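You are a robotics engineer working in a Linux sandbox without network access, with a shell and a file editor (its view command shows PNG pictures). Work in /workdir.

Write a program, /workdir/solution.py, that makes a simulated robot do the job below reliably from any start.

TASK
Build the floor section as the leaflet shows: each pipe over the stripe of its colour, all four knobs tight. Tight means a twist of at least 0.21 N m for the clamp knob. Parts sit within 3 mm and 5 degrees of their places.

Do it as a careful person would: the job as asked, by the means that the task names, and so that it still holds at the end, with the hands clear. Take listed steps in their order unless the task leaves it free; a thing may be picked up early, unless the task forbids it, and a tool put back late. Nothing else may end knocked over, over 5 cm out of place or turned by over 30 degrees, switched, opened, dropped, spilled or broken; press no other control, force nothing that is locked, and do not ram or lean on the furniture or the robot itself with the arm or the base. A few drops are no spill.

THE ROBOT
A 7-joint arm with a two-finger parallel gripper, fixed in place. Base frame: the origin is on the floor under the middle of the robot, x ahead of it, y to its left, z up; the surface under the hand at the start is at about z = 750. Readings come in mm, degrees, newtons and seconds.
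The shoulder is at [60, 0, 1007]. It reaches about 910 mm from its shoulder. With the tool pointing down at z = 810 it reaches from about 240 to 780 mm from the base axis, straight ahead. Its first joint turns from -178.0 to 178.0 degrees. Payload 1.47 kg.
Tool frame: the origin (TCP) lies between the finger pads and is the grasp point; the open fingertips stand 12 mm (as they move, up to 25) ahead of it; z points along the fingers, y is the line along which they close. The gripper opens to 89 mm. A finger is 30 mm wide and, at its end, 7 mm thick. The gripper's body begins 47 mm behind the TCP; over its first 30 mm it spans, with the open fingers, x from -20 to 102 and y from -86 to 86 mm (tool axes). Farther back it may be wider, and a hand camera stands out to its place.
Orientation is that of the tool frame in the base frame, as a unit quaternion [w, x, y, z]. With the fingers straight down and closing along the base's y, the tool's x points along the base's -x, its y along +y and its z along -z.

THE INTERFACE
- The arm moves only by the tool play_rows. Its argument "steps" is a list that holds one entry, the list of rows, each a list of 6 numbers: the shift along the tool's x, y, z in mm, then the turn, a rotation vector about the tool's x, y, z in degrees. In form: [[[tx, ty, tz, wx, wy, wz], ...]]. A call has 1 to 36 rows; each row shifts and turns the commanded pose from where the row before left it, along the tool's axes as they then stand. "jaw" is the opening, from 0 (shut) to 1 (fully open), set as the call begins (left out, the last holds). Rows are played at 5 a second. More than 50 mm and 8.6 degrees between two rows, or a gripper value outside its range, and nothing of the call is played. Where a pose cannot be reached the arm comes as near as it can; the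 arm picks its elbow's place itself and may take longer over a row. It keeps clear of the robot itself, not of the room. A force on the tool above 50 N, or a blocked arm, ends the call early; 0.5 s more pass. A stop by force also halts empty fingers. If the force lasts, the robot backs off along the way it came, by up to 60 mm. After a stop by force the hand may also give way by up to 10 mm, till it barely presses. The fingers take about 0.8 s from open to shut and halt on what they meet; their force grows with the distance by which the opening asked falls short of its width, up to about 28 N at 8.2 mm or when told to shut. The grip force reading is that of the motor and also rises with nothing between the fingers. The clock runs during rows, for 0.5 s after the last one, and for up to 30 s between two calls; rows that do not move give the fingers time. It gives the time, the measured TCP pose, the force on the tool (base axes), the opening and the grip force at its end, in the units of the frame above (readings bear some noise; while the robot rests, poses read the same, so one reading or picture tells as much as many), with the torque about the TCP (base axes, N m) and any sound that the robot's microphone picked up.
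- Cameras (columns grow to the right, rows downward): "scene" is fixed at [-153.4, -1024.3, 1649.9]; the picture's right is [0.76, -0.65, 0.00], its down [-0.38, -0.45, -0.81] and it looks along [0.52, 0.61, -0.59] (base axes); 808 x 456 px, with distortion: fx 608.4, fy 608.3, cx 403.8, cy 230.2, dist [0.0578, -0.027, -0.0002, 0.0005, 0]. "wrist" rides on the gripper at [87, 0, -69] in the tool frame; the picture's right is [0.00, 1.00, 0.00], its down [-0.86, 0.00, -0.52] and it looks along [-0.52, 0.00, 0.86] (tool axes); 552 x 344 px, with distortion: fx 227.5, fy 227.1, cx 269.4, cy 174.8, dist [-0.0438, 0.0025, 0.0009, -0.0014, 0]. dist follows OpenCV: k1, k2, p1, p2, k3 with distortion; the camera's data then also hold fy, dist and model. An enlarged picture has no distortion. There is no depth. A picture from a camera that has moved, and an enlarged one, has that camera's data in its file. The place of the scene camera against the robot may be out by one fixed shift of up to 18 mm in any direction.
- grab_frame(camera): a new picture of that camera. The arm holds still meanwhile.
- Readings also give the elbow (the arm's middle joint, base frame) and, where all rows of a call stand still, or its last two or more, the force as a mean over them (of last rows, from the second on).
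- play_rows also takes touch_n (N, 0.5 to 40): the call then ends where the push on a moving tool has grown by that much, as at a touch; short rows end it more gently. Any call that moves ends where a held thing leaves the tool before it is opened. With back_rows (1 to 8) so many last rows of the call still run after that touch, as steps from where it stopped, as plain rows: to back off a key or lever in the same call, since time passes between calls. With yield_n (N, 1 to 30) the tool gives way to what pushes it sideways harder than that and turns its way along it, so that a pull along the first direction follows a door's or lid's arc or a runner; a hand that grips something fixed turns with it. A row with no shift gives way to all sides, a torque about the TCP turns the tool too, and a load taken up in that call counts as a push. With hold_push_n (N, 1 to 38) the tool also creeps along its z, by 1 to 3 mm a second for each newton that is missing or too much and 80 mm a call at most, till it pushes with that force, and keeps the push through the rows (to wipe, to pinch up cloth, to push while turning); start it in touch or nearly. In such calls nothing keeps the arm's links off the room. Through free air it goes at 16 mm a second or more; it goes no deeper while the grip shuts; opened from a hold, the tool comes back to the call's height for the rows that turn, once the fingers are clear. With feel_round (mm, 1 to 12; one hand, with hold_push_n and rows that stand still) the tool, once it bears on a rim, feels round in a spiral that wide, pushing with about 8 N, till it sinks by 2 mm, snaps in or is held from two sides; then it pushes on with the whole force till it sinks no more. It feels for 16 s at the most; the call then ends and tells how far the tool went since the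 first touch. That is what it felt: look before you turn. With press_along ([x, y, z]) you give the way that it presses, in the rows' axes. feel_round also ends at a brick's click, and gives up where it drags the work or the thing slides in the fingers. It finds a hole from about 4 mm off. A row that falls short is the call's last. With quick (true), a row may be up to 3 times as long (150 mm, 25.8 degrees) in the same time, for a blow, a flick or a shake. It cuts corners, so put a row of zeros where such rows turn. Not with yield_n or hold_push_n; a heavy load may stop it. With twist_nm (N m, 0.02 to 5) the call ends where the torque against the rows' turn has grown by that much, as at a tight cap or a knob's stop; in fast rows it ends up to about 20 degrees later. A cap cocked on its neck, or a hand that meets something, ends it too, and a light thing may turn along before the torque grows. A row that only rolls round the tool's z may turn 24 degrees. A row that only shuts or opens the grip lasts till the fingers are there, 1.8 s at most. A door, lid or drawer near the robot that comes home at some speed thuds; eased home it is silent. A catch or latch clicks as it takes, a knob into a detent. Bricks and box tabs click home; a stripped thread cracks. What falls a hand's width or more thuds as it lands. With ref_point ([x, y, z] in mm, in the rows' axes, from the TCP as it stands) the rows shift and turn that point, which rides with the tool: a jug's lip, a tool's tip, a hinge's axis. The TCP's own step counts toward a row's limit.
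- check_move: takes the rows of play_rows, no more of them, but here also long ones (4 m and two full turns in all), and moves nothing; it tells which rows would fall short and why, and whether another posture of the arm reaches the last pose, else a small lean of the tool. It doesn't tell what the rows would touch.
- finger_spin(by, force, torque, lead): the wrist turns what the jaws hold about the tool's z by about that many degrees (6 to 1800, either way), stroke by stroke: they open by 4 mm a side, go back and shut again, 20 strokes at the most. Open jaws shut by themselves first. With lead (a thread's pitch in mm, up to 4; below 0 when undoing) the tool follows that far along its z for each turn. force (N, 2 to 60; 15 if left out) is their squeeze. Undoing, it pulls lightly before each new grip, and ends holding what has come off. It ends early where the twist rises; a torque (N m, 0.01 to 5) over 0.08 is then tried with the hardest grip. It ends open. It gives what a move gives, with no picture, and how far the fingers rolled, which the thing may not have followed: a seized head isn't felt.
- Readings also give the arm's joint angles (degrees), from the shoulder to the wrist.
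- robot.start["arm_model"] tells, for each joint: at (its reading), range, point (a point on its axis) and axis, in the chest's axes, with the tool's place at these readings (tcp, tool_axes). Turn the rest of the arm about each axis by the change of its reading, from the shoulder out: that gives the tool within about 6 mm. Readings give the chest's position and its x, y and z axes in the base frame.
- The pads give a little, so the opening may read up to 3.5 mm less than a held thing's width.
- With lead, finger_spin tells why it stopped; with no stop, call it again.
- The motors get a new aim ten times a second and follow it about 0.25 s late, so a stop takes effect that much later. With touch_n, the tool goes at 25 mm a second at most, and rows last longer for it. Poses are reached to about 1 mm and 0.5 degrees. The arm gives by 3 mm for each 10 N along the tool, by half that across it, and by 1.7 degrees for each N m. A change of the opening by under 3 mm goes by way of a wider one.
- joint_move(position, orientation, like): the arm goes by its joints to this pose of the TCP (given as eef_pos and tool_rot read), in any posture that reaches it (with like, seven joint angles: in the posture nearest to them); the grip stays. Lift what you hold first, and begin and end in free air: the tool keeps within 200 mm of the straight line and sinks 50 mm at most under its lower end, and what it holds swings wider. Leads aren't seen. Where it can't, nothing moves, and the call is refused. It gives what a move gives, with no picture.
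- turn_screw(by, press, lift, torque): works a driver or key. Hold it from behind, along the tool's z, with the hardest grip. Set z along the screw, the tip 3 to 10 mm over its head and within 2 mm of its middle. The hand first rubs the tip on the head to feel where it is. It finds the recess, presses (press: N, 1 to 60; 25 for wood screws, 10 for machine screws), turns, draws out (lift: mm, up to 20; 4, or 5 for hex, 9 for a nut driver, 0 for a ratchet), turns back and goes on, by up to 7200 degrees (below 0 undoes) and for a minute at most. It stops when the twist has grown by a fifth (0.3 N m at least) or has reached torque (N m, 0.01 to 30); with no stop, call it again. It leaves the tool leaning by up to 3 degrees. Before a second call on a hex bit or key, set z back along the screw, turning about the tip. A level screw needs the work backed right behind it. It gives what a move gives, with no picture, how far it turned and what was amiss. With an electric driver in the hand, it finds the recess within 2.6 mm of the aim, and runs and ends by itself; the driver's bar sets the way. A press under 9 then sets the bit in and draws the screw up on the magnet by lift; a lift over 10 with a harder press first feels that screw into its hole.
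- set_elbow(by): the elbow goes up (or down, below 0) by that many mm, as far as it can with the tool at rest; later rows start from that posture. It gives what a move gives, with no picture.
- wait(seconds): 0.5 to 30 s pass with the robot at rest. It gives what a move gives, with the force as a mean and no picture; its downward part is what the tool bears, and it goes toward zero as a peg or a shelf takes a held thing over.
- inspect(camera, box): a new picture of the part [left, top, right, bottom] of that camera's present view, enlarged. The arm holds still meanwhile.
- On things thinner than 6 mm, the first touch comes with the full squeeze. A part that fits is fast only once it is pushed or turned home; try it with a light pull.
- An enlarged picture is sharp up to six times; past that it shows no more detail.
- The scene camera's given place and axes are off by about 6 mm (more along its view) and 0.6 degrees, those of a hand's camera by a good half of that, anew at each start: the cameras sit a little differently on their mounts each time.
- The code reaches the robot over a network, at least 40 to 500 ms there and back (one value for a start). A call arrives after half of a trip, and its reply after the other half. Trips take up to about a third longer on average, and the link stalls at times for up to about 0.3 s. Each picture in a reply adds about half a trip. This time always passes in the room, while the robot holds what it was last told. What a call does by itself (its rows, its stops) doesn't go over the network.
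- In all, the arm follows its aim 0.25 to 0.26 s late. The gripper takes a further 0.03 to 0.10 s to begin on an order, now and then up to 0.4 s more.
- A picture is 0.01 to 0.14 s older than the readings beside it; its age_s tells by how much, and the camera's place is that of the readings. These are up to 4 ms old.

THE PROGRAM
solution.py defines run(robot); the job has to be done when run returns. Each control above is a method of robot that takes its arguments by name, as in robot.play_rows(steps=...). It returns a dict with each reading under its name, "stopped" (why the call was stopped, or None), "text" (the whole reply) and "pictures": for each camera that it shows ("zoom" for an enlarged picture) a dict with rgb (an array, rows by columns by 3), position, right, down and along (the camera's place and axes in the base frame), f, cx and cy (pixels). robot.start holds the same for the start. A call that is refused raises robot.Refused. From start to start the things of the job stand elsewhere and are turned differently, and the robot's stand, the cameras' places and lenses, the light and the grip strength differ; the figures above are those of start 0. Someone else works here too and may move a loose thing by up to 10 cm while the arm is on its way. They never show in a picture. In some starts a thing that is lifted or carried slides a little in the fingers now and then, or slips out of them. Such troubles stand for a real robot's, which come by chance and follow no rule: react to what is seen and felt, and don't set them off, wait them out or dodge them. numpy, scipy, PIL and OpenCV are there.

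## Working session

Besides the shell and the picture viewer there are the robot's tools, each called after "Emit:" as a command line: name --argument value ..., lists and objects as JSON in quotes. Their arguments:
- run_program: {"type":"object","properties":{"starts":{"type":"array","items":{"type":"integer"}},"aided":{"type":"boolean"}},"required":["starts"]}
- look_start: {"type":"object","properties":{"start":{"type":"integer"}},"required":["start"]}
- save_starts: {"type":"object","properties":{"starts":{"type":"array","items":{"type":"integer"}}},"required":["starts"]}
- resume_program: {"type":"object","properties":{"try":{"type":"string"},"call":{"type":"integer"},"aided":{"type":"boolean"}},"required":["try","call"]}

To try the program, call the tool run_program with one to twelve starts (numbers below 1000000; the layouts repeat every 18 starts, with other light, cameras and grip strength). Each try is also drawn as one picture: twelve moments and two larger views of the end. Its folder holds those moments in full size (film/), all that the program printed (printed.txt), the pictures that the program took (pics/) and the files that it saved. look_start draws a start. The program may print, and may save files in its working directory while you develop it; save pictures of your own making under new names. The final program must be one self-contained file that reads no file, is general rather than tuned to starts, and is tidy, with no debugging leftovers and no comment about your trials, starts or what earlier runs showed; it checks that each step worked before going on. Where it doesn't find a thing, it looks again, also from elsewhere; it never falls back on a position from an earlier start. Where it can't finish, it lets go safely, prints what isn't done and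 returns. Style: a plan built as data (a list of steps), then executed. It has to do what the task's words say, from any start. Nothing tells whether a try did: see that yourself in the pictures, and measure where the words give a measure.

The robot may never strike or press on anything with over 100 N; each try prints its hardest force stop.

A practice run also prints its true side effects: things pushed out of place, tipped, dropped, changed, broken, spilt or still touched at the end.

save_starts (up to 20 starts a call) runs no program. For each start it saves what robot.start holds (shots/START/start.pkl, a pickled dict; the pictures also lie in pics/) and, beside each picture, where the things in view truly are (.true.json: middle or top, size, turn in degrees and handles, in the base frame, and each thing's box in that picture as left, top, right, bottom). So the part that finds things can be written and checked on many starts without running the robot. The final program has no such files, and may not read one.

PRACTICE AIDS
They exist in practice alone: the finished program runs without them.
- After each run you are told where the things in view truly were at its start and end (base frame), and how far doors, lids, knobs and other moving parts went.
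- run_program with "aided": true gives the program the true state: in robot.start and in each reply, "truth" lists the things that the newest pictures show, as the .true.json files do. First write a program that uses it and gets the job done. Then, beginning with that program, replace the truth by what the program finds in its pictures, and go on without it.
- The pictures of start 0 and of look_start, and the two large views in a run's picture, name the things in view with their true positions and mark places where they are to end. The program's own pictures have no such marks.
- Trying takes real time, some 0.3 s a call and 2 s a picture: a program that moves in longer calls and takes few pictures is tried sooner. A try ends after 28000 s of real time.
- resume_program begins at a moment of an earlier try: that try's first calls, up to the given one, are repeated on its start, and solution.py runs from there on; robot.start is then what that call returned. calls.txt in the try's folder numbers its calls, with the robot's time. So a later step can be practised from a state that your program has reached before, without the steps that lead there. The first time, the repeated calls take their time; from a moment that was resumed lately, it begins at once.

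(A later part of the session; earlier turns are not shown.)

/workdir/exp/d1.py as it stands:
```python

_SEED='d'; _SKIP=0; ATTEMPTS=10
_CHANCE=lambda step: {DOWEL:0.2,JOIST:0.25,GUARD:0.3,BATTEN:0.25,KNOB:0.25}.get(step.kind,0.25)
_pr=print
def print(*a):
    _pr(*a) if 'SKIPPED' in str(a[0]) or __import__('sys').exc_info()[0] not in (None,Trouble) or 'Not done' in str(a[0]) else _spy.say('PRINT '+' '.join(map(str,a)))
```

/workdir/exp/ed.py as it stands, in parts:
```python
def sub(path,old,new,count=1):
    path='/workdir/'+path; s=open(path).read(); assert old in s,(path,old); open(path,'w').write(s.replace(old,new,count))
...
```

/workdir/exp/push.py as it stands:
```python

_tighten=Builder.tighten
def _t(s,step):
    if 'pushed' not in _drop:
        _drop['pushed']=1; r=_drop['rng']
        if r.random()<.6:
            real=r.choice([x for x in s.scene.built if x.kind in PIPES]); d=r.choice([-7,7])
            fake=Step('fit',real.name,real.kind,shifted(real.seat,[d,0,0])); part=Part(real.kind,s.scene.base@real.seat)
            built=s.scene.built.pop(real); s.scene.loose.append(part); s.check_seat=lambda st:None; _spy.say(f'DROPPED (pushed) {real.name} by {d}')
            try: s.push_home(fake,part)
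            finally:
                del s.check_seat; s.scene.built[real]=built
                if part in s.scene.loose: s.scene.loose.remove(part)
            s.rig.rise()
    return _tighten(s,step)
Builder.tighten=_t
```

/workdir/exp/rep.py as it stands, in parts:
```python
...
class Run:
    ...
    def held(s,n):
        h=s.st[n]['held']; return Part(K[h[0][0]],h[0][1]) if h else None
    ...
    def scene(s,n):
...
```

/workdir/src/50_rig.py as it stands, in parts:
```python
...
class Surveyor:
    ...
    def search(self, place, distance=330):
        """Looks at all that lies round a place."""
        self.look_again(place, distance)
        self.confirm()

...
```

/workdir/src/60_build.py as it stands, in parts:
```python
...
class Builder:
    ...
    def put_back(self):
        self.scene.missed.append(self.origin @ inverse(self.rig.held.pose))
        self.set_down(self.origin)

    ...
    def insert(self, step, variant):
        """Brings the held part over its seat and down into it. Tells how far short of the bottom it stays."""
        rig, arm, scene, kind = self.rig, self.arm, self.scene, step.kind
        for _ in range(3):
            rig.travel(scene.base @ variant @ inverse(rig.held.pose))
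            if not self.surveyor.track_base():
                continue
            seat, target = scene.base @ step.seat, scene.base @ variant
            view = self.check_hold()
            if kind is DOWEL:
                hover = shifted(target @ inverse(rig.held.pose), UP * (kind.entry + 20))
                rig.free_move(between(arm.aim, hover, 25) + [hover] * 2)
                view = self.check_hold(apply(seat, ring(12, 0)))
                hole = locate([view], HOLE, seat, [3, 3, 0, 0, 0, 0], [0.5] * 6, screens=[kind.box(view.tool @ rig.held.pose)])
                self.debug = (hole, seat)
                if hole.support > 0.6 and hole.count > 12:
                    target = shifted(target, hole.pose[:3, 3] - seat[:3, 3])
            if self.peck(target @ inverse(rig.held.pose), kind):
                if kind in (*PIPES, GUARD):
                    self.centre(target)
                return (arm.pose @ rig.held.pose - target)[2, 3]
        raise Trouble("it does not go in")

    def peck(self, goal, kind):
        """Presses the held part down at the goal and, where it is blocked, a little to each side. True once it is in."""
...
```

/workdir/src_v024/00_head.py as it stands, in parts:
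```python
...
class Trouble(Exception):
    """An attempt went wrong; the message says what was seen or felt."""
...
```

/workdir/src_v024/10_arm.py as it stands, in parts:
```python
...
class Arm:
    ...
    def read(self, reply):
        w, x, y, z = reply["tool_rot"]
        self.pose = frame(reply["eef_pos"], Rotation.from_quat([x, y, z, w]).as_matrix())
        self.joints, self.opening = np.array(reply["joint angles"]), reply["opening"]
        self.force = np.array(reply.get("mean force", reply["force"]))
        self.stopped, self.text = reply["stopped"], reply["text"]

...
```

```bash
cd /workdir; cat src/20_vision.py src/33_colour.py
```

```text
# ----------------------------------------------------------------------------- seeing

# Tints: weights on log red, green and blue, by which a part stands out from what is behind it.
LIGHT = np.array([0.4, 0.4, 0.2])
PALE = np.array([1.0, 0.0, 0.0])
GREEN = np.array([0.0, 1.0, 0.0])
WOODY = np.array([1.0, 0.0, -1.0])
RUDDY = np.array([1.0, -1.0, 0.0]) * 1.5
BLUISH = -WOODY
ANY = np.zeros(3)  # any step in colour will do
GAMMA = 2.0
FAINT = 0.05  # the least step in tint that counts as an edge


def sample(image, spots):
    """The image at the spots (..., n, 2); NaN outside it."""
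    grid = spots.reshape(-1, spots.shape[-2], 2).astype(np.float32)
    parts = [cv2.remap(image, grid[i:i + 30000], None, cv2.INTER_LINEAR, borderValue=(np.nan,) * 4)
             for i in range(0, len(grid), 30000)]
    return np.concatenate(parts).reshape(spots.shape[:-1] + image.shape[2:])


def camera_axes(picture):
    return Rotation.from_matrix(np.c_[picture["right"], picture["down"], picture["along"]]).as_matrix()


class View:
    """An undistorted picture, with the place of its camera."""

    def __init__(self, picture, mount_error):
        self.given = frame(picture["position"], camera_axes(picture))
        self.focal, self.centre = picture["f"], np.array([picture["cx"], picture["cy"]])
        self.image = cv2.GaussianBlur((picture["rgb"].astype(np.float32) + 12) ** GAMMA, (0, 0), 0.6)
        self.correct(mount_error)

    def correct(self, mount_error):
        self.camera = self.given @ frame(mount_error[:3], turn(mount_error[3:]))
        self.eye = self.camera[:3, 3]

    def project(self, points):
        seen = (points - self.eye) @ self.camera[:3, :3]
        return seen[..., :2] / np.maximum(seen[..., 2:], 1.0) * self.focal + self.centre

    def rays(self, spots):
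        flat = (np.asarray(spots, float) - self.centre) / self.focal
        return unit(np.concatenate([flat, np.ones_like(flat[..., :1])], axis=-1) @ self.camera[:3, :3].T)

    def ground(self, spots, z):
        """Where the rays through the spots meet the level z."""
        rays = self.rays(spots)
        return self.eye + rays * (z - self.eye[2]) / np.minimum(rays[..., 2:], -0.05)

    def tinted(self, tint):
        return np.log(self.image) @ (tint / GAMMA).astype(np.float32)

    def segments(self):
        """The two ends of each straight edge."""
        detector, found = cv2.createLineSegmentDetector(quant=1.2), [np.zeros((0, 2, 2))]
        for tint in (LIGHT, WOODY):
            image = self.tinted(tint)
            ends = detector.detect(np.nan_to_num((image - np.nanmedian(image)) * 100 + 150).clip(0, 255).astype(np.uint8))[0]
            found += [] if ends is None else [ends.reshape(-1, 2, 2)]
        ends = np.concatenate(found)
        return ends[np.linalg.norm(ends[:, 1] - ends[:, 0], axis=1) > 13]

    def scale(self, point):
        """Pixels for each mm at that point."""
        return self.focal / max((point - self.eye) @ self.camera[:3, 2], 1.0)

    def colour(self, points):
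        """The log colour at the points."""
        return np.log(sample(self.image, self.project(np.atleast_2d(points)))) / GAMMA

    def brightness(self):
        return np.nanpercentile(self.tinted(LIGHT)[::4, ::4], 70)

    def shows(self, point):
        return bool(np.isfinite(self.colour(point)).all())

    def blank(self, points):
        """Ignores what lies behind the convex body with these corners."""
        mask = np.zeros(self.image.shape[:2], np.uint8)
        cv2.fillConvexPoly(mask, cv2.convexHull(np.round(self.project(points)).astype(np.int32)), 1)
        self.image[mask > 0] = np.nan


@dataclass
class Line:
    """A path on a face of a part, which is the stronger in `tint` on the path's left.

    Where the side face beyond the path is in view, it is the stronger in `crease`.
    """
    path: np.ndarray
    tint: np.ndarray = field(default_factory=LIGHT.copy)
    crease: np.ndarray = field(default_factory=LIGHT.copy)
    normal: np.ndarray = field(default_factory=UP.copy)

    def placed(self, pose):
        return Line(apply(pose, self.path), self.tint, self.crease, pose[:3, :3] @ self.normal)

    def marks(self, spacing):
        for a, b in zip(self.path, self.path[1:]):
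            count = max(1, round(length(b - a) / spacing))
            for share in (np.arange(count) + 0.5) / count:
                yield a + (b - a) * share, unit(b - a), self.normal, self.tint, self.crease


class Look:
    """How a thing shows in pictures: lines, and the silhouette of convex bodies. With `either`, any step counts."""

    def __init__(self, lines=(), bodies=(), tint=LIGHT, either=False, spacing=4.0):
        self.lines, self.bodies, self.tint, self.either, self.spacing = list(lines), bodies, tint, either, spacing
        self.marks = np.reshape([mark for line in lines for mark in line.marks(spacing)], (-1, 5, 3)).transpose(1, 0, 2)
        self.outward = np.cross(self.marks[1], self.marks[2])

    def anywhere(self):
        """The same look, for a part in front of things of any colour."""
        look = copy.copy(self)
        look.either = True
        return look

    def edges(self, view, pose):
        """Edge points in the part's axes, their outward normals in the picture, and their tints."""
        points, ways, faces, tints, creases = self.marks
        toward = unit(apply(inverse(pose), view.eye) - points)
        facing = (toward * faces).sum(axis=1)
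        tints = np.where(((toward * self.outward).sum(axis=1) > 0.12 * facing)[:, None], creases, tints)
        along = unit(view.project(apply(pose, points + ways)) - view.project(apply(pose, points)))
        found = [(points[facing > 0.2], (along[:, ::-1] * [-1, 1])[facing > 0.2], tints[facing > 0.2])]
        outlines = [self.outline(view, pose, body) for body in self.bodies]
        for points, normals, spots in outlines:
            free = np.ones(len(points), bool)
            for _, other_normals, other_spots in outlines:
                if other_spots is not spots:
                    free &= (spots @ other_normals.T - (other_spots * other_normals).sum(axis=1)).max(axis=1) > 0.5
            found.append((points[free], normals[free], np.tile(self.tint, (free.sum(), 1))))
        return [np.concatenate(column) for column in zip(*found)]

    def outline(self, view, pose, body):
        """Points round the silhouette of a convex body, with their normals and their spots in the picture."""
        spots = view.project(apply(pose, body))
        order = cv2.convexHull(spots.astype(np.float32), returnPoints=False).ravel()
        sides = np.roll(spots[order], -1, axis=0) - spots[order]
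        lengths = np.linalg.norm(sides, axis=1) / view.scale(pose[:3, 3])
        count = int(np.clip(lengths.sum() / self.spacing, 24, 160))
        reach = np.r_[0, np.cumsum(np.minimum(lengths, 0.14 * lengths.sum()))]  # so that the ends of a long thing count too
        at = np.interp((np.arange(count) + 0.5) / count * reach[-1], reach, np.arange(len(reach)))
        side, share = at.astype(int), (at % 1)[:, None]
        points = body[order[side]] * (1 - share) + body[np.roll(order, -1)[side]] * share
        return points, unit(sides[side])[:, ::-1] * [1, -1], view.project(apply(pose, points))

    def visible(self, view, pose, screens):
        points, normals, tints = self.edges(view, pose)
        keep = ~hidden(view.eye, apply(pose, points), screens)
        return points[keep], normals[keep], tints[keep]

    def contrast(self, view, spots, normals, tints, width, profile=False):
        """The relative step in tint across each edge; along a profile, one brightness serves for all."""
        inner, outer = sample(view.image, spots - normals * width), sample(view.image, spots + normals * width)
        mean = (inner + outer) / 2
        step = (inner - outer) / (mean.mean(axis=0) if profile else mean) / GAMMA
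        if self.either or not tints.any(axis=-1).all():
            size = np.sqrt((step ** 2).mean(axis=-1))
            return size if self.either else np.where(tints.any(axis=-1), (step * tints).sum(axis=-1), size)
        return (step * tints).sum(axis=-1)


def nudged(pose, twist, axes=np.eye(3), pivot=None):
    """The pose shifted along the given axes, and turned about the pivot or else about its own middle."""
    pivot = pose[:3, 3] if pivot is None else pivot
    return frame(pivot + axes @ twist[:3], turn(axes @ twist[3:])) @ shifted(pose, -pivot)


def sweep(views, look, pose, twists, width, axes=np.eye(3), screens=()):
    """How well the edges of the part fit at each of the twists of the pose, `width` mm being forgiven."""
    rotations = turns(twists[:, 3:] @ axes.T) @ pose[:3, :3]
    places = pose[:3, 3] + twists[:, :3] @ axes.T
    total, count = np.zeros(len(twists)), np.zeros(len(twists))
    for view in views:
        points, normals, tints = look.visible(view, pose, screens)
        if len(points):
            spots = view.project(points @ rotations.transpose(0, 2, 1) + places[:, None])
            step = look.contrast(view, spots, normals, tints, max(1.2, width * view.scale(pose[:3, 3])))
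            total += np.nansum(step / (np.abs(step) + 3 * FAINT), axis=1)
            count += np.isfinite(step).sum(axis=1)
    return total / np.maximum(count, max(0.6 * count.max(), 1))


def lattice(spans, steps):
    """All twists within the spans, so many steps apart."""
    ranges = [np.arange(-round(span / step), round(span / step) + 1) * step for span, step in zip(spans, steps)]
    return np.stack(np.meshgrid(*ranges, indexing="ij"), axis=-1).reshape(-1, 6).astype(float)


def trace(view, look, pose, reach, screens=()):
    """Finds the part's edges within `reach` mm of where they are expected.

    Gives the points, their normals, the spots found and whether each edge was there at all.
    """
    points, normals, tints = look.visible(view, pose, screens)
    if not len(points):
        return points, normals, normals, np.zeros(0, bool)
    scale = view.scale(pose[:3, 3])
    reach, width = max(reach * scale, 2.0), max(1.0, 0.35 * scale)
    offsets = np.linspace(-reach, reach, 2 * min(math.ceil(2 * reach), 30) + 1)
    spots = view.project(apply(pose, points))
    step = look.contrast(view, spots + normals * offsets[:, None, None], normals, tints, width, True).T
    seen = np.isfinite(step).all(axis=1)
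    step = np.nan_to_num(step)
    best = (step * (1 - 0.4 * (offsets / reach) ** 2)).argmax(axis=1)
    height = step[np.arange(len(step)), best]
    weight = np.maximum(step - 0.7 * height[:, None], 0) * (np.abs(offsets - offsets[best, None]) <= width + 0.6)
    offset = weight @ offsets / np.maximum(weight.sum(axis=1), 1e-9)
    sharp = (height > FAINT) & (np.minimum(step[:, 0], step[:, -1]) < 0.7 * height)
    sharp &= (best > 0) & (best < len(offsets) - 1)
    return points[seen], normals[seen], (spots + normals * offset[:, None])[seen], sharp[seen]


def misfit(view, pose, traced):
    points, normals, spots, sharp = traced
    return ((view.project(apply(pose, points)) - spots) * normals).sum(axis=1)[sharp]


@dataclass
class Fit:
    pose: np.ndarray
    support: float  # the share of the edges in view that were found in their places
    count: int      # how many edge points were in view
    fill: float = 0.0  # how far the colours within those edges bear it out, from -1 to 1

    def merit(self):
        return (self.support - 0.5) * self.count

    def score(self):
        return (self.support + self.fill / 2) * self.count / (self.count + 4)

    def rank(self):
        """The score, with a bonus for lying flat."""
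        return self.score() + 0.1 * (np.abs(self.pose[2, :3]).max() > 0.99999)


def settle(views, look, pose, freedom, reach=2.0, axes=np.eye(3), screens=(), pivot=None):
    """Fits the pose to the edges. `freedom` tells how far it is free along and about each axis."""
    if not views:
        return Fit(pose, 0.0, 0)
    freedom = np.asarray(freedom, float)
    free = np.flatnonzero(freedom)
    basis, first, amounts = np.diag(freedom)[:, free], pose, np.zeros(len(free))
    scales = [view.scale(pose[:3, 3]) for view in views]
    slack = [max(0.35, 0.6 / scale) * scale for scale in scales]

    def errors(trial, traces):
        moved = nudged(first, basis @ trial, axes, pivot)
        return np.concatenate([misfit(view, moved, traced) / give for view, traced, give in zip(views, traces, slack)])

    for near in (reach, (reach + 1) / 2, 1.0):
        traces = [trace(view, look, pose, near, screens) for view in views]
        for _ in range(4):
            now = errors(amounts, traces)
            slope = np.stack([(errors(amounts + 0.01 * e, traces) - now) / 0.01 for e in np.eye(len(free))], axis=1)
            weighted = slope.T / (1 + (now / near) ** 2) ** 2
            amounts -= np.linalg.solve(weighted @ slope + 4 * np.eye(len(free)), weighted @ now + 4 * amounts)
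        pose = nudged(first, basis @ amounts, axes, pivot)
    count = sum(len(traced[0]) for traced in traces)
    return Fit(pose, float((np.abs(errors(amounts, traces)) < 1.8).sum() / max(count, 1)), count)


def locate(views, look, pose, spans, steps, axes=np.eye(3), screens=(), freedom=None):
    """Searches round the pose, then fits the best place."""
    twists = lattice(spans, steps)
    width = max(step for span, step in zip(spans[:3], steps) if span) * 0.7
    scores = [sweep(views, look, pose, some, width, axes, screens) for some in np.array_split(twists, len(twists) // 4000 + 1)]
    best = twists[np.concatenate(scores).argmax()]
    return settle(views, look, nudged(pose, best, axes), spans if freedom is None else freedom,
                  max(1.5, 1.5 * width), axes, screens)


# ----------------------------------------------------------------------------- telling things by their colours

class Palette:
    """The colours that each material showed in the survey, as histograms over brightness and two hues."""
    SHAPE = (18, 96, 96)

    def __init__(self):
        self.shares = {}

    def learn(self, views, scene):
        things, samples, random = scene.things(), collections.defaultdict(list), np.random.default_rng(0)
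        cells = np.array([(x, y, scene.floor) for x in range(100, 900, 8) for y in range(-750, 850, 8)])
        for view in views:
            for material, box in things:
                if view.shows(box.pose[:3, 3]):
                    points = apply(box.pose, random.uniform(-0.7, 0.7, (200, 3)) * box.half)
                    others = [other for _, other in things if other is not box]
                    samples[material].append(view.colour(points)[~hidden(view.eye, points, others)])
            bare = cells[np.isfinite(view.colour(cells)[:, 0])]
            bare = bare[~hidden(view.eye, bare, [Box(box.pose, -box.half - 3, box.half + 3) for _, box in things])]
            for material, chosen in (("table", scene.on_table(bare)), ("beyond", ~scene.on_table(bare))):
                samples[material] += [view.colour(bare[chosen])] if chosen.any() else []
        for material, colours in samples.items():
            colours = np.concatenate(colours)
            bins = self.bins(colours[np.isfinite(colours[:, 0])])
            counts = np.bincount(bins, minlength=math.prod(self.SHAPE)).reshape(self.SHAPE) / max(len(bins), 1)
            self.shares[material] = (0.75 * gaussian_filter(counts, 1) + 0.25 * gaussian_filter(counts, (3, 1.6, 1.6))).ravel()

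    def share(self, material, bins):
        return self.shares[material][bins] if material in self.shares else 0.0

    def bins(self, colours):
        colours = np.nan_to_num(colours)
        light, hues = colours.mean(axis=-1, keepdims=True) * 5.5 - 13.5, np.arcsinh(2 * np.diff(colours)) * 25 + 54
        return np.ravel_multi_index(np.moveaxis(np.concatenate([light, hues], axis=-1).astype(int), -1, 0), self.SHAPE, mode="clip")


class Evidence:
    """What the colours in the views say for (1) or against (-1) a part of one kind, beside the things that are known."""

    def __init__(self, views, scene, kind, *without):
        self.scene, self.kind, self.things = scene, kind, scene.things(*without)
        self.points, self.faces = kind.skin
        self.maps = {view: self.mapped(view) for view in views if kind in scene.palette.shares}

    def mapped(self, view):
        """For every second pixel, its vote and how far its ray gets before it meets a known thing."""
        scene, share, colours = self.scene, self.scene.palette.share, np.log(view.image[::2, ::2]) / GAMMA
        bins, blank = scene.palette.bins(colours), np.isnan(colours[..., 0])
        spots = np.stack(np.meshgrid(*(2 * np.arange(count) for count in bins.shape[::-1])), axis=-1)
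        rays, ground = view.rays(spots), view.ground(spots, scene.floor)
        depth = np.linalg.norm(ground - view.eye, axis=-1) * ~blank
        known, bare, telling = np.zeros(bins.shape), ~blank, ~blank
        for material, box in self.things:
            way, radius = box.pose[:3, 3] - view.eye, length(box.half) + 4
            near = rays @ way > (math.sqrt(way @ way - radius ** 2) if length(way) > radius else -math.inf)
            outer, inner = (box.entry(view.eye, rays[near], margin) for margin in (2, -2))
            known[near] = np.maximum(known[near], np.isfinite(outer) * share(material, bins[near]))
            depth[near] = np.minimum(depth[near], inner)
            bare[near] &= np.isinf(inner) | (material not in ("base", JOIST, BATTEN))
            telling[near] &= np.isinf(outer) | (material != "leaflet")
        table = bare * np.maximum(share("table", bins), ~scene.on_table(ground) * share("beyond", bins))
        odds = np.log((share(self.kind, bins) + 1e-5) / (np.maximum(known, table) + 1e-4))
        votes = np.sign(odds) * np.clip((np.abs(odds) - 0.7) / 2, 0, 1) * telling
        if self.kind is GUARD:  # it may mirror the table
            votes[(votes < 0) & (table >= known)] *= 0.15
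        return np.dstack([cv2.GaussianBlur(votes, (0, 0), 0.8), depth]).astype(np.float32)

    def votes(self, view, points):
        """The votes on the points, and which of them the view shows."""
        found = sample(self.maps[view], view.project(points) / 2)
        seen = np.linalg.norm(points - view.eye, axis=-1) < found[..., 1] + 2
        return np.where(seen, found[..., 0], 0), seen

    def cover(self, views, rotations, places):
        """For each pose, the sum of the votes over the part's silhouettes, and their area."""
        points, total, area = (self.points @ rotations.transpose(0, 2, 1) + places[:, None]).astype(np.float32), 0, 0
        for view in views:
            weights = np.abs((unit(view.eye - places)[:, None] @ rotations)[:, 0] @ self.faces.T)
            votes, seen = self.votes(view, points)
            total, area = total + (weights * votes).sum(axis=1), area + (weights * seen).sum(axis=1)
        return total, area

    def fill(self, views, pose):
        """The mean vote on the part at that pose; it counts for less where little of it is seen."""
        if not self.maps:
            return 0.2
        if self.kind is GUARD and abs(pose[2, 0]) > 0.98:  # on end, it mirrors what stands round it
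            return 0.01
        total, area = self.cover(views, pose[None, :3, :3], pose[None, :3, 3])
        return float(np.sum(total) / (np.sum(area) + 0.1 * np.linalg.norm(self.faces, axis=1).sum()))

    def patches(self, chart, most):
        """Clouds of points in space on which the views agree, the clearest first."""
        _, width, size = sorted(self.kind.size)
        step = 4 if size < 100 else 6
        lines = [np.arange(a, b, step) for a, b in zip([*chart.low, self.scene.floor + 3], [*chart.high, self.scene.floor + 135])]
        grid, total, count = np.stack(np.meshgrid(*lines), axis=-1).astype(np.float32), 0, 0
        for view in self.maps:
            votes, seen = self.votes(view, grid)
            total, count = total + votes, count + seen
        volume = np.maximum(total / (count + 1.5), 0) ** 2
        smooth, random = gaussian_filter(volume, width / 3 / step), np.random.default_rng(0)
        for _ in range(most):
            peak = np.unravel_index(smooth.argmax(), smooth.shape)
            if smooth[peak] < 0.01:
                return
            distance = np.linalg.norm((grid - grid[peak]) * [1, 1, 0.6], axis=-1)
            weights = volume[distance < 0.4 * size + 5] ** 2
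            yield random.choice(grid[distance < 0.4 * size + 5], 3000, p=weights / weights.sum()).astype(float)
            smooth[distance < 0.6 * size + 10] = 0

    def climb(self, views, cloud):
        """The poses that cover the most votes: many are tried through the cloud, and the best are improved step by step."""
        random, count, size = np.random.default_rng(0), len(cloud), np.array(self.kind.size)
        rests = np.array([rest[:3, :3] for rest in RESTS[:6 if size.max() < 200 else 4]])
        leans = random.normal(0, 22, (count, 3)) * [1, 1, 0] * (random.random((count, 1)) < 0.5)
        rotations = turns(leans) @ turns(random.uniform(0, 360, (count, 1)) * UP) @ random.choice(rests, count)
        places = cloud - (rotations @ random.choice(0.7 * self.points, count)[..., None])[..., 0]
        rotations, places = rotations[:, None], places[:, None]
        degrees = np.degrees(3 / np.sqrt(size @ size - size ** 2))  # that move its outside by about 1 mm
        for stride, kept in zip(np.geomspace(6 + size.max() / 30, 0.6, 25), np.geomspace(60, 8, 25).astype(int)):
            places[..., 2] -= np.minimum((rotations[..., 2, :] @ self.points.T).min(axis=-1) + places[..., 2] - self.scene.floor, 0)
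            scores = self.cover(views, rotations.reshape(-1, 3, 3), places.reshape(-1, 3))[0].reshape(places.shape[:2])
            lines = np.argsort(-scores.max(axis=1))[:kept]
            rotations, places = (values[lines, scores.argmax(axis=1)[lines]][:, None] for values in (rotations, places))
            steps = random.normal(0, stride, (kept, 720 // kept, 6)) * (random.random((kept, 720 // kept, 6)) < 0.45)
            steps[:, 0] = 0
            rotations, places = rotations @ turns(steps[..., 3:] * degrees), places + (rotations @ steps[..., :3, None])[..., 0]
        return list(map(frame, places[:, 0], rotations[:, 0]))
```

```bash
cd /workdir; python3 - <<'EOF'
exec(open('/workdir/exp/ed.py').read())
sub('src/60_build.py','''                return (arm.pose @ rig.held.pose - target)[2, 3]
        raise Trouble("it does not go in")''','''                return (arm.pose @ rig.held.pose - target)[2, 3]
        self.put_back()
        self.surveyor.search((scene.base @ step.seat)[:3, 3], 260)
        raise Trouble("it does not go in")''')
EOF
sed -i "s/_SEED='d'/_SEED='e'/" exp/d1.py; sh exp/build.sh exp/log.py exp/drop.py exp/push.py exp/d1.py; cp -r src src_v026; df -h /workdir | tail -1
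```

```text
/dev/vda        252G  8.0G   74G  10% /
```

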